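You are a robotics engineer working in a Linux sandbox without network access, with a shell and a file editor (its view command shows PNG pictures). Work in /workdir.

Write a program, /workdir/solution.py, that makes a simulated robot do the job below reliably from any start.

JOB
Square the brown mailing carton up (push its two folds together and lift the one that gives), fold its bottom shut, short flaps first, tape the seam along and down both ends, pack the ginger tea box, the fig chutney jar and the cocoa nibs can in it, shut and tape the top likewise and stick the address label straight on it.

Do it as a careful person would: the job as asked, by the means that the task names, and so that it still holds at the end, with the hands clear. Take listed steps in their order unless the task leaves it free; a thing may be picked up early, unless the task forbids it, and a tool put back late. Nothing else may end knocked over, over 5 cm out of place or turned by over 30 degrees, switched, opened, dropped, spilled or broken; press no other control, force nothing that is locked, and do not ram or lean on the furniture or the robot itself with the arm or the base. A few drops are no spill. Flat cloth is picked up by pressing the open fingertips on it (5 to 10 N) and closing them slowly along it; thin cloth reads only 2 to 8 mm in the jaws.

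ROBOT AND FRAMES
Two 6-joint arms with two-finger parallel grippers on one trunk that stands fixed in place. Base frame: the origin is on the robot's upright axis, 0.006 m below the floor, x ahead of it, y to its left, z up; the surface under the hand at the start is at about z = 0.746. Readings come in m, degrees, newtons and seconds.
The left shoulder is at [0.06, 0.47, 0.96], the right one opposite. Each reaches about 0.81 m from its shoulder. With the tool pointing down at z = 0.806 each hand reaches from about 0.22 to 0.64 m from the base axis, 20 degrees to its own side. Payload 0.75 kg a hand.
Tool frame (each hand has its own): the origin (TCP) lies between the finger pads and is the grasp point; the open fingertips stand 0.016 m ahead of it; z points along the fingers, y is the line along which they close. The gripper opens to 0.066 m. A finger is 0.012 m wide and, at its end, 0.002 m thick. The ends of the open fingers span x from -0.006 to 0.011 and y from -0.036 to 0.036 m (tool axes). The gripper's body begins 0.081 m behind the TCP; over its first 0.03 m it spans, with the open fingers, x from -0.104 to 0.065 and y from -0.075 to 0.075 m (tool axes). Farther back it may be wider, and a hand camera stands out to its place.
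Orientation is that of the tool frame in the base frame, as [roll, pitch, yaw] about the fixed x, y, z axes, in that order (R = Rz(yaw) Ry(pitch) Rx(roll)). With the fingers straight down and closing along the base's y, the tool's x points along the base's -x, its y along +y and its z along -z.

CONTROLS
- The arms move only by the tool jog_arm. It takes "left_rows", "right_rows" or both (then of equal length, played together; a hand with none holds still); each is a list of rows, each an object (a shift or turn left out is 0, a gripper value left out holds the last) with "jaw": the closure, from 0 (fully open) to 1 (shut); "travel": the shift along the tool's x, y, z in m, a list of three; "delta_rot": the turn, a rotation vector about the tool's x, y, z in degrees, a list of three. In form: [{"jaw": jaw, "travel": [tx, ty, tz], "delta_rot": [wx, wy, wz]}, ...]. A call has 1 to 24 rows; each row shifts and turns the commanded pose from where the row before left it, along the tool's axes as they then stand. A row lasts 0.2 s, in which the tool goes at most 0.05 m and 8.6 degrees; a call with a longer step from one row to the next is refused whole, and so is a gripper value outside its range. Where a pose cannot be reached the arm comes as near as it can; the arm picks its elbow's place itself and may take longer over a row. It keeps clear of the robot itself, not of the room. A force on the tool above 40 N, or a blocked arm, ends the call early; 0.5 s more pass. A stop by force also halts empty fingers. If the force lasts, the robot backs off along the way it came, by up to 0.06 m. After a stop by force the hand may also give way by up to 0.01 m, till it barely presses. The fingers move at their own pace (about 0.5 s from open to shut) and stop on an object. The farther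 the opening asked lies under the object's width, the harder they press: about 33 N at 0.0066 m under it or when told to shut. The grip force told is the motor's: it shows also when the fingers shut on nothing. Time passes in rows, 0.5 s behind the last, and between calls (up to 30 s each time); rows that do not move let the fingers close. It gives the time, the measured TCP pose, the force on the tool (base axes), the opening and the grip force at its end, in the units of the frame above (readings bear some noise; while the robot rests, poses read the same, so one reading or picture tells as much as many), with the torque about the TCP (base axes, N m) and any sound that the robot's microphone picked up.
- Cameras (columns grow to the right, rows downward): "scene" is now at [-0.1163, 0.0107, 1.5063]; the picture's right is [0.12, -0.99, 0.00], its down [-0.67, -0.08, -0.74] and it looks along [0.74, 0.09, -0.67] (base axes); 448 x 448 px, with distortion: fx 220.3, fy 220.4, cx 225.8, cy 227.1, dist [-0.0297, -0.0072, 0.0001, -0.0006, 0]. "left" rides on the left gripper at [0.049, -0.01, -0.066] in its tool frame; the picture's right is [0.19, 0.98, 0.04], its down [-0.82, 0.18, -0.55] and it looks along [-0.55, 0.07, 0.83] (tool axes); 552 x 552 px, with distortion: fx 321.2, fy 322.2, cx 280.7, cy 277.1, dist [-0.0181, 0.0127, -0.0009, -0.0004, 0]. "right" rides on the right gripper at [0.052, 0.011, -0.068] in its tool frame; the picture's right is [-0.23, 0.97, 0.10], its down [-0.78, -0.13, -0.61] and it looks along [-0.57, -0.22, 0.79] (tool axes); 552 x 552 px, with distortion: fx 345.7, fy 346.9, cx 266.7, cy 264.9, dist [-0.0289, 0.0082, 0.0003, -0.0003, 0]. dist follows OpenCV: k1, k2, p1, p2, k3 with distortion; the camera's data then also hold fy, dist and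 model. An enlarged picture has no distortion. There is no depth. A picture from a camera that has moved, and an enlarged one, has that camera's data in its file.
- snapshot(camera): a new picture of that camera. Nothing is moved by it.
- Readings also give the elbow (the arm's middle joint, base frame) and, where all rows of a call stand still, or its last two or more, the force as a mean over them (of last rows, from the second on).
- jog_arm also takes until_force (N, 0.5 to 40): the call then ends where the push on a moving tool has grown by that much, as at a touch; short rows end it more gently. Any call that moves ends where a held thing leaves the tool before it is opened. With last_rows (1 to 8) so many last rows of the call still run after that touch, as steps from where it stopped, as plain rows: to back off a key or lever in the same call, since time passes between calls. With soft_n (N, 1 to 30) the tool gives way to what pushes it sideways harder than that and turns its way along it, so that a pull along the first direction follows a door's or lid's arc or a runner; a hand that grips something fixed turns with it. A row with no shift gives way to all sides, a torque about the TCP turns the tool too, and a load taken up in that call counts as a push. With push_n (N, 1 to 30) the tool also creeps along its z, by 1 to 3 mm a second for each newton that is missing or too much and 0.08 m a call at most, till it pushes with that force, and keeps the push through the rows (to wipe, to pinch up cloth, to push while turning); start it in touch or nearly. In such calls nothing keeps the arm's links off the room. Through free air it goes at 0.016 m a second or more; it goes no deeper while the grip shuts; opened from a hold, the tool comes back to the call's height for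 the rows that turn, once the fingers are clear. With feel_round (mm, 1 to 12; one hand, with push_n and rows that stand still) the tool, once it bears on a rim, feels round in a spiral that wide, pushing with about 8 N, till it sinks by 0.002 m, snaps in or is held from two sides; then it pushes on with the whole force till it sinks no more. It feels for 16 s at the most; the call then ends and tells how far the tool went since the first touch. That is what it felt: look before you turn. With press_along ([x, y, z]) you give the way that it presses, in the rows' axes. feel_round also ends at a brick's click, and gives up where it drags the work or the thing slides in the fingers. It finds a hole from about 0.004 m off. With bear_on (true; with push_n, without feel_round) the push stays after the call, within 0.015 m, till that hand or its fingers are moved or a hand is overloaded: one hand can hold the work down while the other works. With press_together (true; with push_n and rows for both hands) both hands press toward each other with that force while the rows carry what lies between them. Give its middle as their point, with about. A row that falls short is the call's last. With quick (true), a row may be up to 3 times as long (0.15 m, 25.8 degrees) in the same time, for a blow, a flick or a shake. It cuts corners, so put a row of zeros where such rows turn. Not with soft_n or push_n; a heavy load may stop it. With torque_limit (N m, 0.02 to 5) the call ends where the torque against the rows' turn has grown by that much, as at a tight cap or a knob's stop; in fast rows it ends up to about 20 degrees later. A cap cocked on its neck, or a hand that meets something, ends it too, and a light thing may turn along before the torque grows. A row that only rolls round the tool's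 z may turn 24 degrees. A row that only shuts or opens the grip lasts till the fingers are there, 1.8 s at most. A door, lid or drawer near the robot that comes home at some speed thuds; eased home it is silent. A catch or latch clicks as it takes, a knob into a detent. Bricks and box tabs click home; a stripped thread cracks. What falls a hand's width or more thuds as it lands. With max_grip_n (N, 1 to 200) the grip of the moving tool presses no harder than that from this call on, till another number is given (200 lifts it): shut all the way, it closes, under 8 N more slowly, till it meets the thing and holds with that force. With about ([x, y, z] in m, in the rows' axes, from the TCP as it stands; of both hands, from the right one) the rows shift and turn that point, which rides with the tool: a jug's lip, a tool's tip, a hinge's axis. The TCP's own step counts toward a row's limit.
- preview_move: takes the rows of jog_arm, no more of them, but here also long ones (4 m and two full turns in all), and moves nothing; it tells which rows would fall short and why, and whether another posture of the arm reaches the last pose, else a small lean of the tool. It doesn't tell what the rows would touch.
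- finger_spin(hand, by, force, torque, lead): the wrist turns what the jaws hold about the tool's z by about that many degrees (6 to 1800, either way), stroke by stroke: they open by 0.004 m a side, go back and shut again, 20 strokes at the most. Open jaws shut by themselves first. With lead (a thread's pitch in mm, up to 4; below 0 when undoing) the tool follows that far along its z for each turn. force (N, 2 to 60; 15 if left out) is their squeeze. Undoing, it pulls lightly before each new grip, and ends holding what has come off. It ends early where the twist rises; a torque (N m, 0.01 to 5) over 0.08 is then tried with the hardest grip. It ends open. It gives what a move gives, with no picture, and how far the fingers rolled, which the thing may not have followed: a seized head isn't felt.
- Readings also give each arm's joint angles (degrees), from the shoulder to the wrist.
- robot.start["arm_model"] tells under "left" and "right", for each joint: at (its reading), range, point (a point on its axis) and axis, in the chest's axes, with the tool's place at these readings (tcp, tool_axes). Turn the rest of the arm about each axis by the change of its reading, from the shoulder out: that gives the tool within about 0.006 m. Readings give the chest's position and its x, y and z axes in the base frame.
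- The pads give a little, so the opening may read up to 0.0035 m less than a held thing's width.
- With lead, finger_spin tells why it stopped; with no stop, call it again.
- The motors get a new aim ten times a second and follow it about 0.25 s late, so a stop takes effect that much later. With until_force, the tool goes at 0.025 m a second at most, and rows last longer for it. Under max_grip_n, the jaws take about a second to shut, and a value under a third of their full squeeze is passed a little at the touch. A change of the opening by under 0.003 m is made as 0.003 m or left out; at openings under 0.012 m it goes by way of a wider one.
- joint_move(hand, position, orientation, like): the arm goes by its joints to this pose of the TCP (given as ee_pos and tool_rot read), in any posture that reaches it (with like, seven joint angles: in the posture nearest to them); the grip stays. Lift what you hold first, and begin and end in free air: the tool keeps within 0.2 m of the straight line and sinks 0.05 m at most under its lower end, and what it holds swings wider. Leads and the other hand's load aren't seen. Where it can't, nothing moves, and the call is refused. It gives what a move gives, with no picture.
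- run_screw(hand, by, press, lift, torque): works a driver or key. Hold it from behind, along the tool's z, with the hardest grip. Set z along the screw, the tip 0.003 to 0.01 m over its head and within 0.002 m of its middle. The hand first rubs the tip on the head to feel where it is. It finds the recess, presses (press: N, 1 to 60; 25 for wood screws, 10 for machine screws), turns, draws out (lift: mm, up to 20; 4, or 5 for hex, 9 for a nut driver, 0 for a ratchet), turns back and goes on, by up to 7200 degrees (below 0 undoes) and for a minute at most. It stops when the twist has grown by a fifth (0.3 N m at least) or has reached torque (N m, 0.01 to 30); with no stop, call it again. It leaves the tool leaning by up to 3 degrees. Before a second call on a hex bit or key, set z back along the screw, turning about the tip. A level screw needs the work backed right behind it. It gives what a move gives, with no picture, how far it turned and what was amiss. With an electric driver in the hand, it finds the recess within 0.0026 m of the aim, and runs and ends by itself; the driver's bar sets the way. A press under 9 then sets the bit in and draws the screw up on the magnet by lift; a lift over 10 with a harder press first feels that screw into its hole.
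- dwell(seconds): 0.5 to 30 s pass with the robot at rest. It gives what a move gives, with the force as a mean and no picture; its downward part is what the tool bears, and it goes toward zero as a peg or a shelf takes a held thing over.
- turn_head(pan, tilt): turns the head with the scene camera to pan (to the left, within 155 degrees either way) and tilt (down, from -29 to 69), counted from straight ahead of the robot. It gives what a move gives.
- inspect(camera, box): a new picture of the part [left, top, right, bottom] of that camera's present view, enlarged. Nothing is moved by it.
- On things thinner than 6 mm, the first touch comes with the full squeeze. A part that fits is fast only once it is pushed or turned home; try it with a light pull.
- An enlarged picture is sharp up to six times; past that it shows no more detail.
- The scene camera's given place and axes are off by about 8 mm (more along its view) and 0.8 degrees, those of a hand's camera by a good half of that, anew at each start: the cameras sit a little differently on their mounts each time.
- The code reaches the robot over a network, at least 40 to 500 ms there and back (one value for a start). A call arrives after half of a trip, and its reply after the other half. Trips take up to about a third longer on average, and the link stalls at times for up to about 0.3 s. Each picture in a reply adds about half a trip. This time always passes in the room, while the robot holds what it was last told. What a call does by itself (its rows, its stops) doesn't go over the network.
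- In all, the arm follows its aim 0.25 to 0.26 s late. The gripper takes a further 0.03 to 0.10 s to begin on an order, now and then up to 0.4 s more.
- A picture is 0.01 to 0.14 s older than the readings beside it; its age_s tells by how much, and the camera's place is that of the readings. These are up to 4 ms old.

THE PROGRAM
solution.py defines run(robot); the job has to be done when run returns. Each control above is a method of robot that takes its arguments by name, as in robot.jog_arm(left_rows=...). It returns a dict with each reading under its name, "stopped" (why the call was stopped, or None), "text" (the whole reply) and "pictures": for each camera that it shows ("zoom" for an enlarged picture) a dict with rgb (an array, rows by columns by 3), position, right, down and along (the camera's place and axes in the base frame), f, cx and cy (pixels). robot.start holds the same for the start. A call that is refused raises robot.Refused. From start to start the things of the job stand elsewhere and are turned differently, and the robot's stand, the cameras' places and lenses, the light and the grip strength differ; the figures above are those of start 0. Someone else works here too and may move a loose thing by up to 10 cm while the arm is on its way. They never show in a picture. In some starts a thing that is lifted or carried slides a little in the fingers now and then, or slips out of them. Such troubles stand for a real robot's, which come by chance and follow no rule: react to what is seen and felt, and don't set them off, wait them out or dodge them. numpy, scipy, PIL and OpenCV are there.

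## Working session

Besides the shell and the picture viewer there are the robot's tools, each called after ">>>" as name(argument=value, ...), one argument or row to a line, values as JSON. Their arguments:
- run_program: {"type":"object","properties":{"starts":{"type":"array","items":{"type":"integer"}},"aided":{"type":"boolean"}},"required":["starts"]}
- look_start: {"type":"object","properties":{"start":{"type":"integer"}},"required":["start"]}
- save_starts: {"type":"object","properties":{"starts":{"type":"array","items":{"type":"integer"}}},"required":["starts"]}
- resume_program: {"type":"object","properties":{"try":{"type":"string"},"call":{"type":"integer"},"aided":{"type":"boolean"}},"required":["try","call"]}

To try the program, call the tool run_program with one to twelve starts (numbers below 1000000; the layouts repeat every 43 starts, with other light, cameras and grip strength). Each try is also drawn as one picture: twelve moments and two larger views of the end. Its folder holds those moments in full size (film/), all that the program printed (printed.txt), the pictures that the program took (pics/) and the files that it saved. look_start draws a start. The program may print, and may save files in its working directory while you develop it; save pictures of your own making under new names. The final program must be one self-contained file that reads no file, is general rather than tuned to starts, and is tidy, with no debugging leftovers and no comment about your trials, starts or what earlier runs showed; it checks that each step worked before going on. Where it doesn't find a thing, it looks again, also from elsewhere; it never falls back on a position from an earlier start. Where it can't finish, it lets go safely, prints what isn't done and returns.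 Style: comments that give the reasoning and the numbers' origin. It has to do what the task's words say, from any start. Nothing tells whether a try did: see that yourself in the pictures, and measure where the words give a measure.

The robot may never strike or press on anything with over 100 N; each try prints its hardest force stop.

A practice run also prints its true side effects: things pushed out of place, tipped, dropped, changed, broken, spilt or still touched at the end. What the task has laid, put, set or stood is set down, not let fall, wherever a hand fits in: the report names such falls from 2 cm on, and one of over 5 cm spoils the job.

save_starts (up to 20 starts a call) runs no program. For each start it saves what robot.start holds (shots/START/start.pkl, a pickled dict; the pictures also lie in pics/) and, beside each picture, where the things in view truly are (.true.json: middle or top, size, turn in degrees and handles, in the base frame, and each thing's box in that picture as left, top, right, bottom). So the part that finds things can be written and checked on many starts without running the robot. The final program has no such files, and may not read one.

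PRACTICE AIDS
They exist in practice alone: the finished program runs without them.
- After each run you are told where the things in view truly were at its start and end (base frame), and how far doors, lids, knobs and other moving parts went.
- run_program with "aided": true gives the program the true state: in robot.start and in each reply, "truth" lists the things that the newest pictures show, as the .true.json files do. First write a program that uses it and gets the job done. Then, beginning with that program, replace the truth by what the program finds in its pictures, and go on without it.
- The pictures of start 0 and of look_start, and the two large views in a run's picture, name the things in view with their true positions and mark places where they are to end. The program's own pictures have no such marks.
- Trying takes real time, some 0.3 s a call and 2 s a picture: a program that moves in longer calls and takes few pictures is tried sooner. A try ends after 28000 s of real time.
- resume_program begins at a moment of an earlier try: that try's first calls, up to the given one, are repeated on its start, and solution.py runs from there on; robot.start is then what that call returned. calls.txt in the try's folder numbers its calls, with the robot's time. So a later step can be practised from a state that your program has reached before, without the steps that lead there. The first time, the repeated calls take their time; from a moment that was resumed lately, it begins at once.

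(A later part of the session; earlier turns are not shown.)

>>> run_program(
  starts=[63,64,65,66,67,68,69,70,71,72],
  aided=true,
)

```text
start 63: the program ran to its end; ended at 1263 s after 530 calls; force stops 0; side effects: none; picture: runs/121_start63/film.png
truly, at the start (base frame, m): brown mailing carton middle [0.445, -0.148, 0.735], turned -79.0 degrees; ginger tea box middle [0.254, 0.06, 0.761], turned -84.0 degrees; brown mailing carton inside top [0.401, -0.156, 0.811], turned -79.0 degrees; fig chutney jar middle [0.367, 0.023, 0.766], turned -105.0 degrees; cocoa nibs can middle [0.366, 0.113, 0.767], turned -70.0 degrees; address label middle [0.505, 0.143, 0.808], turned -93.0 degrees; brown mailing carton back bottom flap middle [0.388, -0.312, 0.744], turned to 0.0 degrees (shut 90.0, open 0.0); brown mailing carton front bottom flap middle [0.358, -0.165, 0.735], turned to 0.0 degrees (shut 90.0, open 0.0); brown mailing carton left bottom flap middle [0.355, -0.13, 0.741], turned to 0.0 degrees (shut 90.0, open 0.0); brown mailing carton back wall middle [0.475, -0.294, 0.744], turned to 178.0 degrees (shut 90.0, open 0.0); label feeder middle [0.531, 0.142, 0.77], turned -93.0 degrees; brown mailing carton left wall middle [0.438, -0.113, 0.741], turned to 2.0 degrees (shut 90.0, open 0.0); brown mailing carton back top flap middle [0.562, -0.277, 0.744], turned to 0.0 degrees (shut 90.0, open 0.0); brown mailing carton front top flap middle [0.532, -0.13, 0.735], turned to 0.0 degrees (shut 90.0, open 0.0); brown mailing carton left top flap middle [0.521, -0.096, 0.741], turned to 0.0 degrees (shut 90.0, open 0.0)
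truly, at the end (base frame, m): brown mailing carton middle [0.441, -0.194, 0.785], turned -68.0 degrees; fig chutney jar middle [0.323, -0.218, 0.772], turned 86.0 degrees; cocoa nibs can middle [0.37, -0.178, 0.774], turned -76.0 degrees; address label middle [0.35, -0.232, 0.838], turned -157.0 degrees
truly, parts that move: brown mailing carton back bottom flap turns from 90 (shut) to 0 (open) degrees: 0 at the start, -1.5 to 90.3 on the way, 90 at the end; brown mailing carton front bottom flap turns from 90 (shut) to 0 (open) degrees: 0 at the start, -0.5 to 90.3 on the way, 90 at the end; brown mailing carton left bottom flap turns from 90 (shut) to 0 (open) degrees: 0 at the start, 0 to 96.5 on the way, 89.7 at the end; brown mailing carton back wall turns from 90 (shut) to 0 (open) degrees: 178 at the start, 48.2 to 178 on the way, 91.9 at the end; brown mailing carton left wall turns from 90 (shut) to 0 (open) degrees: 2 at the start, 2 to 131.8 on the way, 88.1 at the end; brown mailing carton back top flap turns from 90 (shut) to 0 (open) degrees: 0 at the start, -0.1 to 90.3 on the way, 90.2 at the end; brown mailing carton front top flap turns from 90 (shut) to 0 (open) degrees: 0 at the start, 0 to 90.3 on the way, 90.2 at the end; brown mailing carton left top flap turns from 90 (shut) to 0 (open) degrees: 0 at the start, 0 to 94.5 on the way, 89.9 at the end
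TROUBLE n=114 square_up make_room clear bring carry pick trace _logged_play play: a move was stopped: stopped in row 5 (left hand): the held thing left the tool; the commanded pose is now the measured one
Trying again, as a move was stopped: stopped in row 5 (left hand): the held thing left the tool; the commanded pose is now the measured one.
The end

start 64: the program ran to its end; ended at 1142 s after 508 calls; force stops 0; side effects: none; picture: runs/121_start64/film.png
truly, at the start (base frame, m): brown mailing carton middle [0.458, -0.112, 0.749], turned -76.0 degrees; ginger tea box middle [0.305, 0.179, 0.777], turned 173.0 degrees; brown mailing carton inside top [0.415, -0.124, 0.826], turned -76.0 degrees; fig chutney jar middle [0.411, 0.098, 0.78], turned -87.0 degrees; cocoa nibs can middle [0.396, 0.223, 0.783], turned -90.0 degrees; address label middle [0.521, 0.181, 0.822], turned -77.0 degrees; brown mailing carton left bottom flap middle [0.367, -0.1, 0.755], turned to 0.0 degrees (shut 90.0, open 0.0); brown mailing carton front bottom flap middle [0.372, -0.135, 0.749], turned to 0.0 degrees (shut 90.0, open 0.0); brown mailing carton left wall middle [0.449, -0.078, 0.755], turned to 2.0 degrees (shut 90.0, open 0.0); brown mailing carton back bottom flap middle [0.409, -0.28, 0.758], turned to 0.0 degrees (shut 90.0, open 0.0); brown mailing carton back wall middle [0.495, -0.258, 0.758], turned to 178.0 degrees (shut 90.0, open 0.0); brown mailing carton left top flap middle [0.531, -0.057, 0.755], turned to 0.0 degrees (shut 90.0, open 0.0); brown mailing carton front top flap middle [0.544, -0.09, 0.749], turned to 0.0 degrees (shut 90.0, open 0.0); label feeder middle [0.547, 0.186, 0.785], turned -77.0 degrees; brown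 mailing carton back top flap middle [0.581, -0.235, 0.758], turned to 0.0 degrees (shut 90.0, open 0.0); red tape gun middle [0.468, -0.445, 0.776], turned -24.0 degrees
truly, at the end (base frame, m): brown mailing carton middle [0.422, -0.192, 0.8], turned -73.0 degrees; ginger tea box middle [0.368, -0.234, 0.783], turned -177.0 degrees; fig chutney jar middle [0.297, -0.203, 0.786], turned 38.0 degrees; cocoa nibs can middle [0.349, -0.166, 0.79], turned -97.0 degrees; address label middle [0.332, -0.218, 0.852], turned -162.0 degrees; red tape gun middle [0.464, -0.445, 0.776], turned -26.0 degrees; brown mailing carton right top flap middle [0.369, -0.285, 0.846], turned to 89.9 degrees (shut 90.0, open 0.0)
truly, parts that move: brown mailing carton left bottom flap turns from 90 (shut) to 0 (open) degrees: 0 at the start, 0 to 94.9 on the way, 89.7 at the end; brown mailing carton front bottom flap turns from 90 (shut) to 0 (open) degrees: 0 at the start, 0 to 90.6 on the way, 90 at the end; brown mailing carton left wall turns from 90 (shut) to 0 (open) degrees: 2 at the start, 2 to 132.7 on the way, 89.8 at the end; brown mailing carton back bottom flap turns from 90 (shut) to 0 (open) degrees: 0 at the start, 0 to 90.3 on the way, 90 at the end; brown mailing carton back wall turns from 90 (shut) to 0 (open) degrees: 178 at the start, 47.3 to 178 on the way, 90.2 at the end; brown mailing carton left top flap turns from 90 (shut) to 0 (open) degrees: 0 at the start, 0 to 91.2 on the way, 89.9 at the end; brown mailing carton front top flap turns from 90 (shut) to 0 (open) degrees: 0 at the start, 0 to 90.3 on the way, 90.2 at the end; brown mailing carton back top flap turns from 90 (shut) to 0 (open) degrees: 0 at the start, -0.2 to 90.4 on the way, 90.2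 at the end
The end

start 65: the program ran to its end; ended at 1389 s after 544 calls; force stops 0; side effects: none; picture: runs/121_start65/film.png
truly, at the start (base frame, m): brown mailing carton middle [0.49, -0.336, 0.751], turned -107.0 degrees; ginger tea box middle [0.338, 0.0, 0.779], turned -108.0 degrees; brown mailing carton inside top [0.447, -0.323, 0.827], turned -107.0 degrees; fig chutney jar middle [0.468, -0.124, 0.782], turned -79.0 degrees; cocoa nibs can middle [0.479, -0.034, 0.787], turned -83.0 degrees; address label middle [0.596, -0.018, 0.824], turned -117.0 degrees; brown mailing carton front bottom flap middle [0.405, -0.311, 0.751], turned to 0.0 degrees (shut 90.0, open 0.0); brown mailing carton left bottom flap middle [0.419, -0.278, 0.757], turned to 0.0 degrees (shut 90.0, open 0.0); brown mailing carton back bottom flap middle [0.362, -0.455, 0.76], turned to 0.0 degrees (shut 90.0, open 0.0); brown mailing carton left wall middle [0.5, -0.303, 0.757], turned to 2.0 degrees (shut 90.0, open 0.0); brown mailing carton back wall middle [0.447, -0.48, 0.76], turned to 178.0 degrees (shut 90.0, open 0.0); brown mailing carton left top flap middle [0.581, -0.327, 0.757], turned to 0.0 degrees (shut 90.0, open 0.0); brown mailing carton front top flap middle [0.575, -0.362, 0.751], turned to 0.0 degrees (shut 90.0, open 0.0); brown mailing carton back top flap middle [0.532, -0.505, 0.76], turned to 0.0 degrees (shut 90.0, open 0.0); label feeder middle [0.62, -0.03, 0.786], turned -117.0 degrees; carton leaflet middle [0.769, -0.426, 0.882], turned -106.0 degrees
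truly, at the end (base frame, m): brown mailing carton middle [0.454, -0.181, 0.801], turned -70.0 degrees; ginger tea box middle [0.406, -0.229, 0.785], turned 6.0 degrees; brown mailing carton inside top [0.382, -0.208, 0.757], turned -70.0 degrees; cocoa nibs can middle [0.382, -0.157, 0.794], turned -56.0 degrees; address label middle [0.365, -0.212, 0.854], turned -157.0 degrees; red tape gun middle [0.421, -0.724, 0.778], turned 37.0 degrees
truly, parts that move: brown mailing carton front bottom flap turns from 90 (shut) to 0 (open) degrees: 0 at the start, 0 to 90.5 on the way, 90 at the end; brown mailing carton left bottom flap turns from 90 (shut) to 0 (open) degrees: 0 at the start, 0 to 94.8 on the way, 89.7 at the end; brown mailing carton back bottom flap turns from 90 (shut) to 0 (open) degrees: 0 at the start, 0 to 90.3 on the way, 90 at the end; brown mailing carton left wall turns from 90 (shut) to 0 (open) degrees: 2 at the start, 2 to 129.7 on the way, 89.6 at the end; brown mailing carton back wall turns from 90 (shut) to 0 (open) degrees: 178 at the start, 50.3 to 178 on the way, 90.4 at the end; brown mailing carton left top flap turns from 90 (shut) to 0 (open) degrees: 0 at the start, 0 to 97.4 on the way, 89.9 at the end; brown mailing carton front top flap turns from 90 (shut) to 0 (open) degrees: 0 at the start, -0.1 to 90.3 on the way, 90.2 at the end; brown mailing carton back top flap turns from 90 (shut) to 0 (open) degrees: 0 at the start, -0.8 to 90.3 on the way, 90.2 at the end
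The end

start 66: the program ran to its end; ended at 1399 s after 556 calls; force stops 0; side effects: none; picture: runs/121_start66/film.png
truly, at the start (base frame, m): brown mailing carton middle [0.455, -0.237, 0.747], turned -129.0 degrees; ginger tea box middle [0.301, 0.026, 0.776], turned 81.0 degrees; brown mailing carton inside top [0.42, -0.209, 0.824], turned -129.0 degrees; fig chutney jar middle [0.369, -0.031, 0.778], turned -109.0 degrees; cocoa nibs can middle [0.394, 0.069, 0.782], turned -69.0 degrees; address label middle [0.513, 0.015, 0.821], turned -63.0 degrees; brown mailing carton back wall middle [0.361, -0.354, 0.756], turned to 178.0 degrees (shut 90.0, open 0.0); brown mailing carton back bottom flap middle [0.292, -0.298, 0.756], turned to 0.0 degrees (shut 90.0, open 0.0); label feeder middle [0.536, 0.027, 0.783], turned -63.0 degrees; brown mailing carton back top flap middle [0.43, -0.41, 0.756], turned to 0.0 degrees (shut 90.0, open 0.0); brown mailing carton front bottom flap middle [0.386, -0.181, 0.747], turned to 0.0 degrees (shut 90.0, open 0.0); brown mailing carton left bottom flap middle [0.411, -0.156, 0.754], turned to 0.0 degrees (shut 90.0, open 0.0); brown mailing carton left wall middle [0.477, -0.21, 0.754], turned to 2.0 degrees (shut 90.0, open 0.0); brown mailing carton front top flap middle [0.524, -0.293, 0.747], turned to 0.0 degrees (shut 90.0, open 0.0); brown mailing carton left top flap middle [0.543, -0.263, 0.754], turned to 0.0 degrees (shut 90.0, open 0.0); carton leaflet middle [0.754, -0.326, 0.878], turned -76.0 degrees
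truly, at the end (base frame, m): brown mailing carton middle [0.431, -0.191, 0.798], turned -69.0 degrees; ginger tea box middle [0.383, -0.24, 0.783], turned -173.0 degrees; fig chutney jar middle [0.309, -0.212, 0.784], turned 174.0 degrees; cocoa nibs can middle [0.362, -0.171, 0.789], turned -43.0 degrees; address label middle [0.344, -0.226, 0.85], turned -156.0 degrees; red tape gun middle [0.442, -0.687, 0.774], turned -25.0 degrees
truly, parts that move: brown mailing carton back wall turns from 90 (shut) to 0 (open) degrees: 178 at the start, 50 to 178 on the way, 90.3 at the end; brown mailing carton back bottom flap turns from 90 (shut) to 0 (open) degrees: 0 at the start, 0 to 90.3 on the way, 90 at the end; brown mailing carton back top flap turns from 90 (shut) to 0 (open) degrees: 0 at the start, -0.2 to 90.3 on the way, 90.2 at the end; brown mailing carton front bottom flap turns from 90 (shut) to 0 (open) degrees: 0 at the start, 0 to 90.6 on the way, 90 at the end; brown mailing carton left bottom flap turns from 90 (shut) to 0 (open) degrees: 0 at the start, 0 to 94.6 on the way, 89.7 at the end; brown mailing carton left wall turns from 90 (shut) to 0 (open) degrees: 2 at the start, 2 to 130 on the way, 89.7 at the end; brown mailing carton front top flap turns from 90 (shut) to 0 (open) degrees: 0 at the start, -0.3 to 90.3 on the way, 90.2 at the end; brown mailing carton left top flap turns from 90 (shut) to 0 (open) degrees: 0 at the start, 0 to 91.8 on the way, 89.9 at the end
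The end

start 67: the program ran to its end; ended at 1390 s after 550 calls; force stops 0; side effects: none; picture: runs/121_start67/film.png
truly, at the start (base frame, m): brown mailing carton middle [0.411, -0.094, 0.747], turned -78.0 degrees; ginger tea box middle [0.3, 0.186, 0.776], turned 47.0 degrees; brown mailing carton inside top [0.367, -0.103, 0.823], turned -78.0 degrees; fig chutney jar middle [0.366, 0.15, 0.778], turned -96.0 degrees; cocoa nibs can middle [0.377, 0.262, 0.781], turned -82.0 degrees; address label middle [0.51, 0.186, 0.82], turned -72.0 degrees; brown mailing carton left bottom flap middle [0.32, -0.077, 0.753], turned to 0.0 degrees (shut 90.0, open 0.0); brown mailing carton left wall middle [0.403, -0.06, 0.753], turned to 2.0 degrees (shut 90.0, open 0.0); brown mailing carton front bottom flap middle [0.324, -0.113, 0.747], turned to 0.0 degrees (shut 90.0, open 0.0); brown mailing carton left top flap middle [0.486, -0.042, 0.753], turned to 0.0 degrees (shut 90.0, open 0.0); brown mailing carton front top flap middle [0.497, -0.076, 0.747], turned to 0.0 degrees (shut 90.0, open 0.0); brown mailing carton back bottom flap middle [0.355, -0.259, 0.756], turned to 0.0 degrees (shut 90.0, open 0.0); brown mailing carton back wall middle [0.442, -0.241, 0.756], turned to 178.0 degrees (shut 90.0, open 0.0); label feeder middle [0.535, 0.194, 0.782], turned -72.0 degrees; brown mailing carton back top flap middle [0.529, -0.222, 0.756], turned to 0.0 degrees (shut 90.0, open 0.0); carton leaflet middle [0.734, -0.181, 0.878], turned -86.0 degrees
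truly, at the end (base frame, m): brown mailing carton middle [0.437, -0.151, 0.797], turned -70.0 degrees; ginger tea box middle [0.394, -0.199, 0.783], turned 7.0 degrees; fig chutney jar middle [0.319, -0.172, 0.784], turned 88.0 degrees; cocoa nibs can middle [0.366, -0.13, 0.788], turned -176.0 degrees; address label middle [0.347, -0.181, 0.85], turned -159.0 degrees; red tape gun middle [0.409, -0.501, 0.774], turned -45.0 degrees
truly, parts that move: brown mailing carton left bottom flap turns from 90 (shut) to 0 (open) degrees: 0 at the start, 0 to 97.9 on the way, 89.7 at the end; brown mailing carton left wall turns from 90 (shut) to 0 (open) degrees: 2 at the start, 2 to 130.7 on the way, 88.3 at the end; brown mailing carton front bottom flap turns from 90 (shut) to 0 (open) degrees: 0 at the start, 0 to 90.3 on the way, 90 at the end; brown mailing carton left top flap turns from 90 (shut) to 0 (open) degrees: 0 at the start, 0 to 93.1 on the way, 89.9 at the end; brown mailing carton front top flap turns from 90 (shut) to 0 (open) degrees: 0 at the start, -0.5 to 90.3 on the way, 90.2 at the end; brown mailing carton back bottom flap turns from 90 (shut) to 0 (open) degrees: 0 at the start, 0 to 90.3 on the way, 90 at the end; brown mailing carton back wall turns from 90 (shut) to 0 (open) degrees: 178 at the start, 49.3 to 178 on the way, 91.7 at the end; brown mailing carton back top flap turns from 90 (shut) to 0 (open) degrees: 0 at the start, 0 to 90.3 on the way, 90.2 at the end
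TROUBLE n=378 pack bring carry pick trace _logged_play play: a move was stopped: stopped in row 7 (left hand): the held thing left the tool; the commanded pose is now the measured one
Trying again, as a move was stopped: stopped in row 7 (left hand): the held thing left the tool; the commanded pose is now the measured one.
The end

start 68: the program ran to its end; ended at 1443 s after 590 calls; force stops 0; side effects: none; picture: runs/121_start68/film.png
truly, at the start (base frame, m): ginger tea box middle [0.218, -0.008, 0.777], turned -91.0 degrees; brown mailing carton inside top [0.233, -0.314, 0.823], turned -104.0 degrees; fig chutney jar middle [0.271, -0.036, 0.778], turned -108.0 degrees; cocoa nibs can middle [0.319, 0.062, 0.784], turned -81.0 degrees; address label middle [0.406, -0.034, 0.82], turned -107.0 degrees; label feeder middle [0.431, -0.042, 0.782], turned -107.0 degrees; carton leaflet middle [0.525, -0.43, 0.878], turned -115.0 degrees; brown mailing carton back top flap middle [0.325, -0.492, 0.756], turned to 0.0 degrees (shut 90.0, open 0.0); brown mailing carton back wall middle [0.239, -0.47, 0.756], turned to 178.0 degrees (shut 90.0, open 0.0); brown mailing carton front top flap middle [0.362, -0.347, 0.747], turned to 0.0 degrees (shut 90.0, open 0.0); brown mailing carton left top flap middle [0.367, -0.312, 0.753], turned to 0.0 degrees (shut 90.0, open 0.0); brown mailing carton left bottom flap middle [0.203, -0.27, 0.753], turned to 0.0 degrees (shut 90.0, open 0.0); brown mailing carton left wall middle [0.285, -0.291, 0.753], turned to 2.0 degrees (shut 90.0, open 0.0); red tape gun middle [0.139, -0.701, 0.774], turned -12.0 degrees
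truly, at the end (base frame, m): brown mailing carton middle [0.396, -0.205, 0.797], turned -77.0 degrees; fig chutney jar middle [0.272, -0.211, 0.783], turned 134.0 degrees; cocoa nibs can middle [0.327, -0.174, 0.791], turned -31.0 degrees; address label middle [0.304, -0.224, 0.85], turned -164.0 degrees; red tape gun middle [0.143, -0.705, 0.774], turned -11.0 degrees; carton leaflet middle [0.525, -0.436, 0.878], turned -115.0 degrees; brown mailing carton right top flap middle [0.337, -0.294, 0.844], turned to 89.9 degrees (shut 90.0, open 0.0); brown mailing carton right wall middle [0.346, -0.331, 0.797], turned to 89.8 degrees (shut 90.0, open 0.0)
truly, parts that move: brown mailing carton back top flap turns from 90 (shut) to 0 (open) degrees: 0 at the start, -0.6 to 90.3 on the way, 90.2 at the end; brown mailing carton back wall turns from 90 (shut) to 0 (open) degrees: 178 at the start, 51.6 to 178 on the way, 90.2 at the end; brown mailing carton front top flap turns from 90 (shut) to 0 (open) degrees: 0 at the start, 0 to 90.3 on the way, 90.2 at the end; brown mailing carton left top flap turns from 90 (shut) to 0 (open) degrees: 0 at the start, 0 to 92.4 on the way, 89.9 at the end; brown mailing carton left bottom flap turns from 90 (shut) to 0 (open) degrees: 0 at the start, 0 to 94.6 on the way, 89.7 at the end; brown mailing carton left wall turns from 90 (shut) to 0 (open) degrees: 2 at the start, 2 to 128.4 on the way, 89.8 at the end; brown mailing carton back bottom flap turns from 90 (shut) to 0 (open) degrees: 0 at the start, -1.6 to 90.3 on the way, 90.2 at the end; brown mailing carton front bottom flap turns from 90 (shut) to 0 (open) degrees: 0 at the start, -1.4 to 90.3 on the way, 90 at the end
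TROUBLE n=265 tape settle roll enter: the right hand has no room or no reach for its way
Trying again, as the right hand has no room or no reach for its way.
The end

start 69: the program ran to its end; ended at 1421 s after 645 calls; force stops 0; side effects: none; picture: runs/121_start69/film.png
truly, at the start (base frame, m): brown mailing carton middle [0.42, -0.345, 0.737], turned -65.0 degrees; ginger tea box middle [0.293, -0.07, 0.763], turned -97.0 degrees; brown mailing carton inside top [0.379, -0.364, 0.813], turned -65.0 degrees; fig chutney jar middle [0.38, -0.094, 0.768], turned -116.0 degrees; cocoa nibs can middle [0.391, -0.007, 0.773], turned -86.0 degrees; address label middle [0.55, -0.06, 0.81], turned -110.0 degrees; brown mailing carton left bottom flap middle [0.328, -0.35, 0.743], turned to 0.0 degrees (shut 90.0, open 0.0); brown mailing carton front bottom flap middle [0.339, -0.383, 0.737], turned to 0.0 degrees (shut 90.0, open 0.0); label feeder middle [0.575, -0.069, 0.772], turned -110.0 degrees; brown mailing carton back bottom flap middle [0.403, -0.519, 0.746], turned to 0.0 degrees (shut 90.0, open 0.0); brown mailing carton left wall middle [0.405, -0.314, 0.743], turned to 2.0 degrees (shut 90.0, open 0.0); brown mailing carton back wall middle [0.484, -0.481, 0.746], turned to 178.0 degrees (shut 90.0, open 0.0); brown mailing carton left top flap middle [0.482, -0.277, 0.743], turned to 0.0 degrees (shut 90.0, open 0.0); brown mailing carton front top flap middle [0.5, -0.308, 0.737], turned to 0.0 degrees (shut 90.0, open 0.0); brown mailing carton back top flap middle [0.564, -0.443, 0.746], turned to 0.0 degrees (shut 90.0, open 0.0); red tape gun middle [0.34, -0.715, 0.764], turned 32.0 degrees
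truly, at the end (base frame, m): brown mailing carton middle [0.432, -0.194, 0.787], turned -74.0 degrees; ginger tea box middle [0.383, -0.236, 0.769], turned -178.0 degrees; fig chutney jar middle [0.31, -0.206, 0.773], turned 159.0 degrees; cocoa nibs can middle [0.36, -0.168, 0.78], turned -4.0 degrees; address label middle [0.34, -0.22, 0.84], turned -162.0 degrees; red tape gun middle [0.347, -0.718, 0.764], turned 27.0 degrees
truly, parts that move: brown mailing carton left bottom flap turns from 90 (shut) to 0 (open) degrees: 0 at the start, 0 to 91.8 on the way, 89.7 at the end; brown mailing carton front bottom flap turns from 90 (shut) to 0 (open) degrees: 0 at the start, 0 to 90.4 on the way, 90 at the end; brown mailing carton back bottom flap turns from 90 (shut) to 0 (open) degrees: 0 at the start, 0 to 90.3 on the way, 90 at the end; brown mailing carton left wall turns from 90 (shut) to 0 (open) degrees: 2 at the start, 2 to 129.2 on the way, 89.1 at the end; brown mailing carton back wall turns from 90 (shut) to 0 (open) degrees: 178 at the start, 50.8 to 178 on the way, 90.9 at the end; brown mailing carton left top flap turns from 90 (shut) to 0 (open) degrees: 0 at the start, 0 to 94 on the way, 89.9 at the end; brown mailing carton front top flap turns from 90 (shut) to 0 (open) degrees: 0 at the start, -0.3 to 90.3 on the way, 90.2 at the end; brown mailing carton back top flap turns from 90 (shut) to 0 (open) degrees: 0 at the start, -1.1 to 90.3 on the way, 90.2 at the end
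TROUBLE n=308 tape: the tape does not run along the seam and down both ends
Trying again, as the tape does not run along the seam and down both ends.
The end

start 70: the program ran to its end; ended at 1166 s after 522 calls; force stops 0; side effects: none; picture: runs/121_start70/film.png
truly, at the start (base frame, m): brown mailing carton middle [0.378, -0.106, 0.742], turned -98.0 degrees; ginger tea box middle [0.251, 0.093, 0.77], turned -175.0 degrees; brown mailing carton inside top [0.334, -0.101, 0.819], turned -98.0 degrees; fig chutney jar middle [0.35, 0.116, 0.773], turned -100.0 degrees; cocoa nibs can middle [0.328, 0.189, 0.777], turned -72.0 degrees; address label middle [0.46, 0.152, 0.816], turned -60.0 degrees; label feeder middle [0.482, 0.165, 0.778], turned -60.0 degrees; brown mailing carton left bottom flap middle [0.298, -0.06, 0.749], turned to 0.0 degrees (shut 90.0, open 0.0); brown mailing carton front bottom flap middle [0.29, -0.095, 0.742], turned to 0.0 degrees (shut 90.0, open 0.0); brown mailing carton left wall middle [0.383, -0.072, 0.749], turned to 2.0 degrees (shut 90.0, open 0.0); brown mailing carton back bottom flap middle [0.27, -0.243, 0.751], turned to 0.0 degrees (shut 90.0, open 0.0); brown mailing carton back wall middle [0.358, -0.255, 0.751], turned to 178.0 degrees (shut 90.0, open 0.0); brown mailing carton left top flap middle [0.467, -0.083, 0.749], turned to 0.0 degrees (shut 90.0, open 0.0); brown mailing carton front top flap middle [0.466, -0.118, 0.742], turned to 0.0 degrees (shut 90.0, open 0.0); brown mailing carton back top flap middle [0.446, -0.267, 0.751], turned to 0.0 degrees (shut 90.0, open 0.0)
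truly, at the end (base frame, m): brown mailing carton middle [0.455, -0.142, 0.793], turned -68.0 degrees; ginger tea box middle [0.409, -0.194, 0.777], turned 9.0 degrees; fig chutney jar middle [0.332, -0.169, 0.779], turned 61.0 degrees; cocoa nibs can middle [0.382, -0.127, 0.784], turned -43.0 degrees; address label middle [0.365, -0.179, 0.845], turned -159.0 degrees; red tape gun middle [0.414, -0.536, 0.769], turned 18.0 degrees
truly, parts that move: brown mailing carton left bottom flap turns from 90 (shut) to 0 (open) degrees: 0 at the start, 0 to 94 on the way, 89.7 at the end; brown mailing carton front bottom flap turns from 90 (shut) to 0 (open) degrees: 0 at the start, 0 to 90.3 on the way, 90 at the end; brown mailing carton left wall turns from 90 (shut) to 0 (open) degrees: 2 at the start, 2 to 129.1 on the way, 88.5 at the end; brown mailing carton back bottom flap turns from 90 (shut) to 0 (open) degrees: 0 at the start, 0 to 90.3 on the way, 90 at the end; brown mailing carton back wall turns from 90 (shut) to 0 (open) degrees: 178 at the start, 50.9 to 178 on the way, 91.5 at the end; brown mailing carton left top flap turns from 90 (shut) to 0 (open) degrees: 0 at the start, 0 to 91.8 on the way, 89.9 at the end; brown mailing carton front top flap turns from 90 (shut) to 0 (open) degrees: 0 at the start, 0 to 90.3 on the way, 90.2 at the end; brown mailing carton back top flap turns from 90 (shut) to 0 (open) degrees: 0 at the start, -0.3 to 90.3 on the way, 90.2 at the end
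The end

start 71: the program ran to its end; ended at 1108 s after 523 calls; force stops 0; side effects: none; picture: runs/121_start71/film.png
truly, at the start (base frame, m): brown mailing carton middle [0.362, -0.122, 0.74], turned -82.0 degrees; ginger tea box middle [0.302, 0.173, 0.77], turned -113.0 degrees; brown mailing carton inside top [0.318, -0.128, 0.817], turned -82.0 degrees; fig chutney jar middle [0.366, 0.071, 0.771], turned -86.0 degrees; cocoa nibs can middle [0.375, 0.176, 0.775], turned -76.0 degrees; address label middle [0.514, 0.101, 0.813], turned -115.0 degrees; brown mailing carton left bottom flap middle [0.273, -0.099, 0.746], turned to 0.0 degrees (shut 90.0, open 0.0); brown mailing carton front bottom flap middle [0.275, -0.134, 0.74], turned to 0.0 degrees (shut 90.0, open 0.0); brown mailing carton left wall middle [0.357, -0.087, 0.746], turned to 2.0 degrees (shut 90.0, open 0.0); brown mailing carton back bottom flap middle [0.296, -0.283, 0.749], turned to 0.0 degrees (shut 90.0, open 0.0); label feeder middle [0.538, 0.09, 0.776], turned -115.0 degrees; brown mailing carton back wall middle [0.384, -0.27, 0.749], turned to 178.0 degrees (shut 90.0, open 0.0); brown mailing carton left top flap middle [0.442, -0.075, 0.746], turned to 0.0 degrees (shut 90.0, open 0.0); brown mailing carton front top flap middle [0.45, -0.109, 0.74], turned to 0.0 degrees (shut 90.0, open 0.0); brown mailing carton back top flap middle [0.472, -0.257, 0.749], turned to 0.0 degrees (shut 90.0, open 0.0); red tape gun middle [0.36, -0.504, 0.767], turned 58.0 degrees
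truly, at the end (base frame, m): brown mailing carton middle [0.441, -0.192, 0.791], turned -67.0 degrees; ginger tea box middle [0.401, -0.244, 0.777], turned -171.0 degrees; fig chutney jar middle [0.33, -0.218, 0.777], turned 74.0 degrees; cocoa nibs can middle [0.373, -0.18, 0.782], turned -20.0 degrees; address label middle [0.514, 0.101, 0.813], turned -115.0 degrees; brown mailing carton left top flap middle [0.343, -0.157, 0.837], turned to 89.9 degrees (shut 90.0, open 0.0); brown mailing carton left wall middle [0.327, -0.122, 0.791], turned to 88.1 degrees (shut 90.0, open 0.0); brown mailing carton front top flap middle [0.406, -0.207, 0.841], turned to 90.2 degrees (shut 90.0, open 0.0); brown mailing carton left bottom flap middle [0.343, -0.157, 0.744], turned to 89.7 degrees (shut 90.0, open 0.0); brown mailing carton back top flap middle [0.337, -0.242, 0.841], turned to 90.2 degrees (shut 90.0, open 0.0); brown mailing carton back wall middle [0.302, -0.257, 0.791], turned to 91.9 degrees (shut 90.0, open 0.0); brown mailing carton front bottom flap middle [0.406, -0.207, 0.74], turned to 90.0 degrees (shut 90.0, open 0.0); brown mailing carton right top flap middle [0.4, -0.293, 0.837], turned to 89.9 degrees (shut 90.0, open 0.0); brown mailing carton right wall middle [0.416, -0.327, 0.791], turned to 88.1 degrees (shut 90.0, open 0.0); label feeder middle [0.538, 0.09, 0.776], turned -115.0 degrees; red tape gun middle [0.359, -0.504, 0.767], turned 56.0 degrees
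truly, parts that move: brown mailing carton left bottom flap turns from 90 (shut) to 0 (open) degrees: 0 at the start, 0 to 94.5 on the way, 89.7 at the end; brown mailing carton front bottom flap turns from 90 (shut) to 0 (open) degrees: 0 at the start, 0 to 90.3 on the way, 90 at the end; brown mailing carton left wall turns from 90 (shut) to 0 (open) degrees: 2 at the start, 2 to 133.4 on the way, 88.1 at the end; brown mailing carton back bottom flap turns from 90 (shut) to 0 (open) degrees: 0 at the start, 0 to 90.3 on the way, 90 at the end; brown mailing carton back wall turns from 90 (shut) to 0 (open) degrees: 178 at the start, 46.6 to 178 on the way, 91.9 at the end; brown mailing carton left top flap turns from 90 (shut) to 0 (open) degrees: 0 at the start, 0 to 90 on the way, 89.9 at the end; brown mailing carton front top flap turns from 90 (shut) to 0 (open) degrees: 0 at the start, -0.1 to 90.3 on the way, 90.2 at the end; brown mailing carton back top flap turns from 90 (shut) to 0 (open) degrees: 0 at the start, -0.4 to 90.3 on the way, 90.2 at the end
TROUBLE n=490 tape: the tape does not run along the seam and down both ends
Trying again, as the tape does not run along the seam and down both ends.
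TROUBLE n=499 tape settle roll enter: the right hand has no room or no reach for its way
Trying again, as the right hand has no room or no reach for its way.
TROUBLE n=507 tape settle roll enter: the right hand has no room or no reach for its way
Trying again, as the right hand has no room or no reach for its way.
TROUBLE n=515 tape settle roll enter: the right hand has no room or no reach for its way
Trying again, as the right hand has no room or no reach for its way.
TROUBLE n=523 tape settle roll enter: the right hand has no room or no reach for its way
Stopped in 11 tape the top the right hand has no room or no reach for its way

start 72: the program ran to its end; ended at 687 s after 334 calls; force stops 0; side effects: none; picture: runs/121_start72/film.png
truly, at the start (base frame, m): brown mailing carton middle [0.366, -0.201, 0.739], turned -99.0 degrees; ginger tea box middle [0.254, 0.04, 0.766], turned -95.0 degrees; brown mailing carton inside top [0.322, -0.194, 0.815], turned -99.0 degrees; fig chutney jar middle [0.339, -0.049, 0.77], turned -115.0 degrees; cocoa nibs can middle [0.372, 0.107, 0.774], turned -155.0 degrees; address label middle [0.497, 0.021, 0.812], turned -99.0 degrees; label feeder middle [0.523, 0.017, 0.774], turned -99.0 degrees; brown mailing carton left bottom flap middle [0.288, -0.152, 0.745], turned to 0.0 degrees (shut 90.0, open 0.0); brown mailing carton left wall middle [0.372, -0.166, 0.745], turned to 2.0 degrees (shut 90.0, open 0.0); brown mailing carton front bottom flap middle [0.278, -0.186, 0.739], turned to 0.0 degrees (shut 90.0, open 0.0); brown mailing carton left top flap middle [0.456, -0.18, 0.745], turned to 0.0 degrees (shut 90.0, open 0.0); brown mailing carton front top flap middle [0.454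, -0.216, 0.739], turned to 0.0 degrees (shut 90.0, open 0.0); brown mailing carton back wall middle [0.341, -0.349, 0.748], turned to 178.0 degrees (shut 90.0, open 0.0); brown mailing carton back bottom flap middle [0.254, -0.334, 0.748], turned to 0.0 degrees (shut 90.0, open 0.0); brown mailing carton back top flap middle [0.429, -0.363, 0.748], turned to 0.0 degrees (shut 90.0, open 0.0); carton leaflet middle [0.608, -0.392, 0.869], turned -94.0 degrees
truly, at the end (base frame, m): brown mailing carton middle [0.377, -0.221, 0.739], turned -84.0 degrees; ginger tea box middle [0.276, 0.222, 0.766], turned 74.0 degrees; brown mailing carton inside top [0.333, -0.226, 0.815], turned -84.0 degrees; fig chutney jar middle [0.553, -0.109, 0.77], turned -19.0 degrees; cocoa nibs can middle [0.372, 0.107, 0.774], turned -155.0 degrees; address label middle [0.497, 0.021, 0.812], turned -99.0 degrees; red tape gun middle [0.253, -0.634, 0.766], turned -6.0 degrees
truly, parts that move: brown mailing carton left bottom flap turns from 90 (shut) to 0 (open) degrees: 0 at the start, 0 to 90.9 on the way, 89.9 at the end; brown mailing carton left wall turns from 90 (shut) to 0 (open) degrees: 2 at the start, 2 to 134.6 on the way, 89.9 at the end; brown mailing carton front bottom flap turns from 90 (shut) to 0 (open) degrees: 0 at the start, 0 to 90.3 on the way, 90.2 at the end; brown mailing carton left top flap turns from 90 (shut) to 0 (open) degrees: 0 at the start, 0 to 0 on the way, -0 at the end; brown mailing carton front top flap turns from 90 (shut) to 0 (open) degrees: 0 at the start, -0.1 to 2.6 on the way, 1.2 at the end; brown mailing carton back wall turns from 90 (shut) to 0 (open) degrees: 178 at the start, 45.4 to 178 on the way, 90.1 at the end; brown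 mailing carton back bottom flap turns from 90 (shut) to 0 (open) degrees: 0 at the start, 0 to 90.3 on the way, 90.2 at the end; brown mailing carton back top flap turns from 90 (shut) to 0 (open) degrees: 0 at the start, -0.9 to 2.5 on the way, 0 at the end
TROUBLE n=289 set_upright roll enter: the left hand has no room or no reach for its way
Trying again, as the left hand has no room or no reach for its way.
TROUBLE n=301 set_upright roll enter: the left hand has no room or no reach for its way
Trying again, as the left hand has no room or no reach for its way.
TROUBLE n=312 set_upright roll enter: the left hand has no room or no reach for its way
Trying again, as the left hand has no room or no reach for its way.
TROUBLE n=323 set_upright roll enter: the left hand has no room or no reach for its way
Trying again, as the left hand has no room or no reach for its way.
TROUBLE n=334 set_upright roll enter: the left hand has no room or no reach for its way
Stopped in 6 set it upright the left hand has no room or no reach for its way
```

```bash
cd /workdir && f=runs/121_start72/log.txt; grep -n "spot\|enter\|^==" $f | cut -c1-150 | head -40; awk '/^== 5/,/n=301/' $f | cut -c1-170 | head -30
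```

```text
1:== -1 calibrate the arms n=0 t=0
9:== 0 find the things n=56 t=146
18:== 1 square the carton up n=68 t=146
21:  spot (0.348 -0.200 -83) 0.013 ['gin', 'fig'] 0s
22:  spot (0.350 -0.230 -76) 0.005 ['gin', 'fig'] 6s
23:  spot (0.348 -0.200 -83) 0.013 ['gin', 'fig'] 0s
45:  spot (0.342 -0.199 -82) 0.013 [] 0s
53:== 2 stand it up n=131 t=318
63:== 3 fold the bottom shut n=146 t=351
73:== 4 tape the bottom n=172 t=420
79:  176 enter right 0.007 #4 [-43. -15. 133.   0.  62. -38.] ['take_gun', 'hover']
88:  192 enter right 0.004 #0 [  31.  -31.  118.  -32.   47. -160.] ['tape', 'lay_strip']
129:  250 enter right -0.002 #4 [-41. -14. 129.  -3.  69. -34.] ['lay_gun', 'put_down']
134:== 5 lay the carton down n=260 t=592
138:  263 enter left 0.011 #3 [ -53.   33.  105.   38.  -55. -114.] ['lay_down', 'roll']
159:== 6 set it upright n=282 t=622
167:  289 enter left -0.017 #0 [-45.  43.  91.  61. -54. -84.] ['set_upright', 'roll']
168:TROUBLE n=289 set_upright roll enter: the left hand has no room or no reach for its way
175:  301 enter left -0.017 #0 [-45.  43.  91.  61. -54. -84.] ['set_upright', 'roll']
176:TROUBLE n=301 set_upright roll enter: the left hand has no room or no reach for its way
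183:  312 enter left -0.017 #0 [-45.  43.  91.  61. -54. -84.] ['set_upright', 'roll']
184:TROUBLE n=312 set_upright roll enter: the left hand has no room or no reach for its way
191:  323 enter left -0.017 #0 [-45.  43.  91.  61. -54. -84.] ['set_upright', 'roll']
192:TROUBLE n=323 set_upright roll enter: the left hand has no room or no reach for its way
199:  334 enter left -0.017 #0 [-45.  43.  91.  61. -54. -84.] ['set_upright', 'roll']
200:TROUBLE n=334 set_upright roll enter: the left hand has no room or no reach for its way
== 5 lay the carton down n=260 t=592
  261 look tea_box q0.95 (0.278 0.223 74) moved [0 0] length=0.078 width=0.0479 height=0.0567 err [2 1] -0 [0.079, 0.048, 0.058]
  262 look can q0.97 (0.374 0.108 -90) moved [0 0] width=0.0555 height=0.071 err [2 1] 0 [0.055, 0.055, 0.074]
  263 look jar q0.83 (0.553 -0.108 37) moved [-2  0] width=0.0522 height=0.0669 err [0 1] 0 [0.052, 0.052, 0.066]
  263 enter left 0.011 #3 [ -53.   33.  105.   38.  -55. -114.] ['lay_down', 'roll']
  268 look taped_carton q0.84 (0.347 -0.222 -74) moved [0 0] skew=88.8
        true tilt 90 yaw -74.0 mid [ 0.346 -0.224  0.863] bbf=90 btf=-0 bw=90 fbf=90 ftf=2 lbf=90 ltf=-0 lw=90 rbf=90 rw=90
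  274 look lying_carton q0.38 (0.344 -0.227 -82) moved [18 10] skew=100
        true tilt 0 yaw -84.0 mid [ 0.377 -0.221  0.816] bbf=90 btf=0 bw=90 fbf=90 lbf=90 ltf=-0 lw=90 rbf=90 rtf=0 rw=90
  275 look lying_carton q0.71 (0.381 -0.218 -84) moved [55 18] skew=89.4
        true tilt 0 yaw -84.0 mid [ 0.377 -0.221  0.816] bbf=90 btf=0 bw=90 fbf=90 lbf=90 ltf=-0 lw=90 rbf=90 rtf=0 rw=90
  276 look lying_carton q0.77 (0.379 -0.218 -84) moved [-1  0] skew=89.9
        true tilt 0 yaw -84.0 mid [ 0.377 -0.221  0.816] bbf=90 btf=0 bw=90 fbf=90 lbf=90 ltf=-0 lw=90 rbf=90 rtf=0 rw=90
  277 look taped_carton q0.33 (0.331 -0.211 -81) moved [-16  12] skew=82.5
        true tilt 0 yaw -84.0 mid [ 0.377 -0.221  0.816] bbf=90 btf=0 bw=90 fbf=90 lbf=90 ltf=-0 lw=90 rbf=90 rtf=0 rw=90
  278 look taped_carton q0.43 (0.405 -0.214 -84) moved [58  9] skew=91.6
        true tilt 0 yaw -84.0 mid [ 0.377 -0.221  0.816] bbf=90 btf=0 bw=90 fbf=90 lbf=90 ltf=-0 lw=90 rbf=90 rtf=0 rw=90
  279 look taped_carton q0.42 (0.387 -0.212 -83) moved [-18   2] skew=90.4
        true tilt 0 yaw -84.0 mid [ 0.377 -0.221  0.816] bbf=90 btf=0 bw=90 fbf=90 lbf=90 ltf=-0 lw=90 rbf=90 rtf=0 rw=90
  280 look lying_carton q0.41 (0.343 -0.222 -84) moved [17 14] skew=101
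        true tilt 0 yaw -84.0 mid [ 0.377 -0.221  0.816] bbf=90 btf=0 bw=90 fbf=90 lbf=90 ltf=-0 lw=90 rbf=90 rtf=0 rw=90
  281 look lying_carton q0.69 (0.381 -0.218 -84) moved [55 18] skew=89.4
        true tilt 0 yaw -84.0 mid [ 0.377 -0.221  0.816] bbf=90 btf=0 bw=90 fbf=90 lbf=90 ltf=-0 lw=90 rbf=90 rtf=0 rw=90
  282 look lying_carton q0.76 (0.379 -0.218 -84) moved [-2 -1] skew=90
        true tilt 0 yaw -84.0 mid [ 0.377 -0.221  0.816] bbf=90 btf=0 bw=90 fbf=90 lbf=90 ltf=-0 lw=90 rbf=90 rtf=0 rw=90
== 6 set it upright n=282 t=622
  283 look tea_box q0.86 (0.274 0.224 74) moved [-4  1] length=0.078 width=0.0406 height=0.0574 err [-2  2] -0 [0.079, 0.048, 0.058]
  284 look can q0.40 (0.393 0.091 -90) moved [ 19 -18] width=0.048 height=0.0694 err [ 21 -16] 0 [0.055, 0.055, 0.074]
  285 look can q0.48 (0.502 0.013 -90) moved [128 -95] width=0.0583 height=0.0689 err [130 -94] 0 [0.055, 0.055, 0.074]
  286 look can q0.51 (0.522 0.016 -90) moved [20  3] width=0.0563 height=0.0733 err [150 -91] 0 [0.055, 0.055, 0.074]
```

```bash
cd /workdir && f=runs/121_start71/log.txt; grep "spot" $f; awk '/^== 11/,/n=507/' $f | cut -c1-170 | grep -v "^      at"; grep -n "def rolling" -B8 -A28 src/7_ways.py
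```

```text
  spot (0.361 -0.120 -82) 0.013 ['gin', 'coc', 'fig', 'tap'] 1s
  spot (0.350 -0.222 -76) 0.009 ['gin', 'fig', 'tap'] 6s
  spot (0.361 -0.120 -82) 0.013 ['gin', 'coc', 'fig', 'tap'] 1s
  spot (0.361 -0.120 -82) 0.013 [] 0s
== 11 tape the top n=422 t=898
  423 look standing_carton q0.83 (0.353 -0.219 -77) moved [0 0] skew=94 near=49.6 far=42.5
        true tilt 90 yaw -77.0 mid [ 0.353 -0.22   0.791] bbf=90 btf=53 bw=92 fbf=90 ftf=44 lbf=90 ltf=88 lw=88 rtf=88
  426 look tape_gun(hand) q0.79 (0.258 -0.655 59) moved [-2 -1]  err [-4 -6] 0 
  427 grip right off [-4  0  2] width 21.8
  433 gauge: roller moved [ 2  0 -8] lean 38 | grip 31.9 true h[ 5  2 -3] slope 113 side -2 roller [180 -19 178] wall [-111   -2]
  435 look standing_carton q0.83 (0.354 -0.219 -77) moved [0 0] skew=94 near=50.2 far=44.1
        true tilt 90 yaw -77.0 mid [ 0.353 -0.22   0.791] bbf=90 btf=53 bw=92 fbf=90 ftf=44 lbf=90 ltf=88 lw=88 rtf=88
  436 enter right 0.004 #0 [  33.  -28.  131.  -46.   37. -140.] ['tape', 'lay_strip']
   TXT 440 heard: rip, snap, rip
  441 rolled [111  -2  72] harder 0 h[7 0 0] slope 82 side 2 roller [125   7  68] wall [-111   -2] w22.4
   TXT 442 heard: rip
  444 rolled [ 69   3 121] harder 0 h[11 -3  1] slope 70 side 6 roller [103  22 123] wall [-111   -2] w24.0
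   TXT 445 heard: rip, rip
  446 rolled [ 20   0 121] harder 0 h[10 -2  0] slope 70 side 5 roller [ 56  16 123] wall [-111   -2] w24.0
  447 enter left 0.007 #7 [-46.  57.  58. -85.  54.  37.] ['lay_strip', 'enter_carton']
   TXT 451 heard: rip, rip
  452 rolled [-16   1 118] harder 0 h[ 9 -1 -2] slope 67 side 3 roller [ 16   9 122] wall [-111   -2] w24.0
   TXT 453 heard: rip, rip, rip
  454 rolled [-57   1 115] harder 0 h[ 9 -1 -3] slope 63 side 3 roller [-24  11 122] wall [-111   -2] w24.0
   TXT 455 heard: rip, rip
  456 rolled [-95  -1 113] harder 0 h[ 8 -1 -2] slope 59 side 3 roller [-63   9 122] wall [-111   -2] w23.7
   TXT 457 heard: rip
  458 rolled [-131   -2  110] harder 0 h[ 9 -1 -3] slope 56 side 3 roller [-100   10  120] wall [-111   -2] w23.7
   TXT 462 heard: rip
  463 felt 4.3
  465 felt 3.1
  467 felt 5.5
  469 felt 3.6
  471 felt 5.9
   TXT 472 heard: snap
  473 rolled [-134   14   62] harder 0 h[10  2 -1] slope 66 side -1 roller [-133   11   51] wall [-100   -3] w22.1
  479 gauge: roller moved [10  0 -2] lean 36 | grip 32.1 true h[5 1 0] slope 111 side -4 roller [184 -34 178] wall [-101   -5]
  485 look tape_gun(hand) q0.77 (0.356 -0.507 56) moved [-1  2]  err [-3 -3] -0 
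  487 look taped_carton q0.65 (0.369 -0.223 -69) moved [15 -4] skew=92.2
        true tilt 90 yaw -67.0 mid [ 0.372 -0.224  0.791] bbf=90 btf=90 bw=92 fbf=90 ftf=90 lbf=90 ltf=90 rtf=90 rw=88
  488 look taped_carton q0.80 (0.371 -0.223 -67) moved [18 -4] skew=91.1
        true tilt 90 yaw -67.0 mid [ 0.372 -0.224  0.791] bbf=90 btf=90 bw=92 fbf=90 ftf=90 lbf=90 ltf=90 rtf=90 rw=88
  489 look taped_carton q0.86 (0.371 -0.223 -67) moved [0 0] skew=91
        true tilt 90 yaw -67.0 mid [ 0.372 -0.224  0.791] bbf=90 btf=90 bw=92 fbf=90 ftf=90 lbf=90 ltf=90 rtf=90 rw=88
  490 taped down 0.026
TROUBLE n=490 tape: the tape does not run along the seam and down both ends
Trying again, as the tape does not run along the seam and down both ends.
  498 look standing_carton q0.75 (0.370 -0.223 -67) moved [-1 -1] skew=93.6 near=10.5 far=64.7
        true tilt 90 yaw -67.0 mid [ 0.372 -0.224  0.791] 
  499 enter right -0.040 #1 [  -9.   44.   88.   55.  109. -111.] ['settle', 'roll']
TROUBLE n=499 tape settle roll enter: the right hand has no room or no reach for its way
Trying again, as the right hand has no room or no reach for its way.
  506 look standing_carton q0.76 (0.370 -0.223 -67) moved [0 0] skew=93.6 near=10.4 far=64.8
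        true tilt 90 yaw -67.0 mid [ 0.372 -0.224  0.791] 
  507 enter right -0.040 #1 [  -9.   44.   88.   55.  109. -111.] ['settle', 'roll']
TROUBLE n=507 tape settle roll enter: the right hand has no room or no reach for its way
33-
34-def opening():
35-    """The main poses of each hand in squaring up; the left one's last two take it away."""
36-    left, right = zip(raising(FLAT, gap=.01), *map(raising, (10, 45, 70, 102.5)))
37-    return [[above(left[0], .08), *left, left[-1].shifted((-.03, 0, .02)), left[-1].shifted((-.07, 0, .155))],
38-            [above(right[0], .08), *right, raising(134)[1]]]
39-
40-
41:def rolling(start, end, angle):
42-    """Each hand's ways to carry the carton between them, as in a lathe, and roll it by `angle`
43-    about the x axis of the frames `start` and `end`. The shut right fingertips are only a pivot;
44-    the open left ones turn it. Fingertips slide on the walls when over 15 degrees off square."""
45-    def way(side, R, turning):
46-        def hand(axis, share, gap=0, load=0):
47-            return axis @ touching(side * (OUTSIDE + gap) * X, turn('x', turning * (share - .5)) @ R, TOE,
48-                                   (0 if gap else -side * CLASP, 0, load))
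49-
50-        return [hand(above(start, .09), 0, .03), hand(start, 0, .02), hand(start, 0),
51-                *[hand(axis, share, load=weight) for axis, share in zip(high[0].toward(high[1], shares), shares)],
52-                hand(end, 1), hand(end, 1, .02), hand(above(end, .09), 1, .03)]
53-
54-    # The flaps' corners swing 0.147 m out from the carton's middle. Unless it is rolled, it slides.
55-    lift, weight = (.055, 1.5) if angle else (0, 0)
56-    high = [Pose((*axis.p[:2], max(start.p[2], end.p[2]) + lift), axis.R) for axis in (start, end)]
57-    shares = np.linspace(0, 1, 7)
58-    # Till it is taped, the left fingertips keep it square; for that they must not lie along its creases.
59-    middles = (0, 25, 45, -10) if angle < 0 else (0, -25, 25, -45, 45)
60-    return [[way(-1, turn('x', middle) @ tool(0, 80), angle) for middle in middles],
61-            [way(1, turn('x', middle) @ tool(180, 78), 0) for middle in (0, -30, 30)]]
62-
63-
64-# The push between the hands, and where the axis of each roll passes through the carton before and
65-# after it: from lying onto its top flaps, from there onto its side again, and on onto its bottom.
66-CLASP = 8
67-HIGH_AXIS, FAR_AXIS = Pose((0, 0, SIDE + .028)), Pose((0, .026, TUBE))
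68-STAND_UP, LAY_DOWN = (HIGH_AXIS, FAR_AXIS, -90), (FAR_AXIS, HIGH_AXIS, 90)
69-SET_UPRIGHT = Pose((0, .018, SIDE + .002)), Pose((0, 0, WALL / 2 + .021)), 90
```

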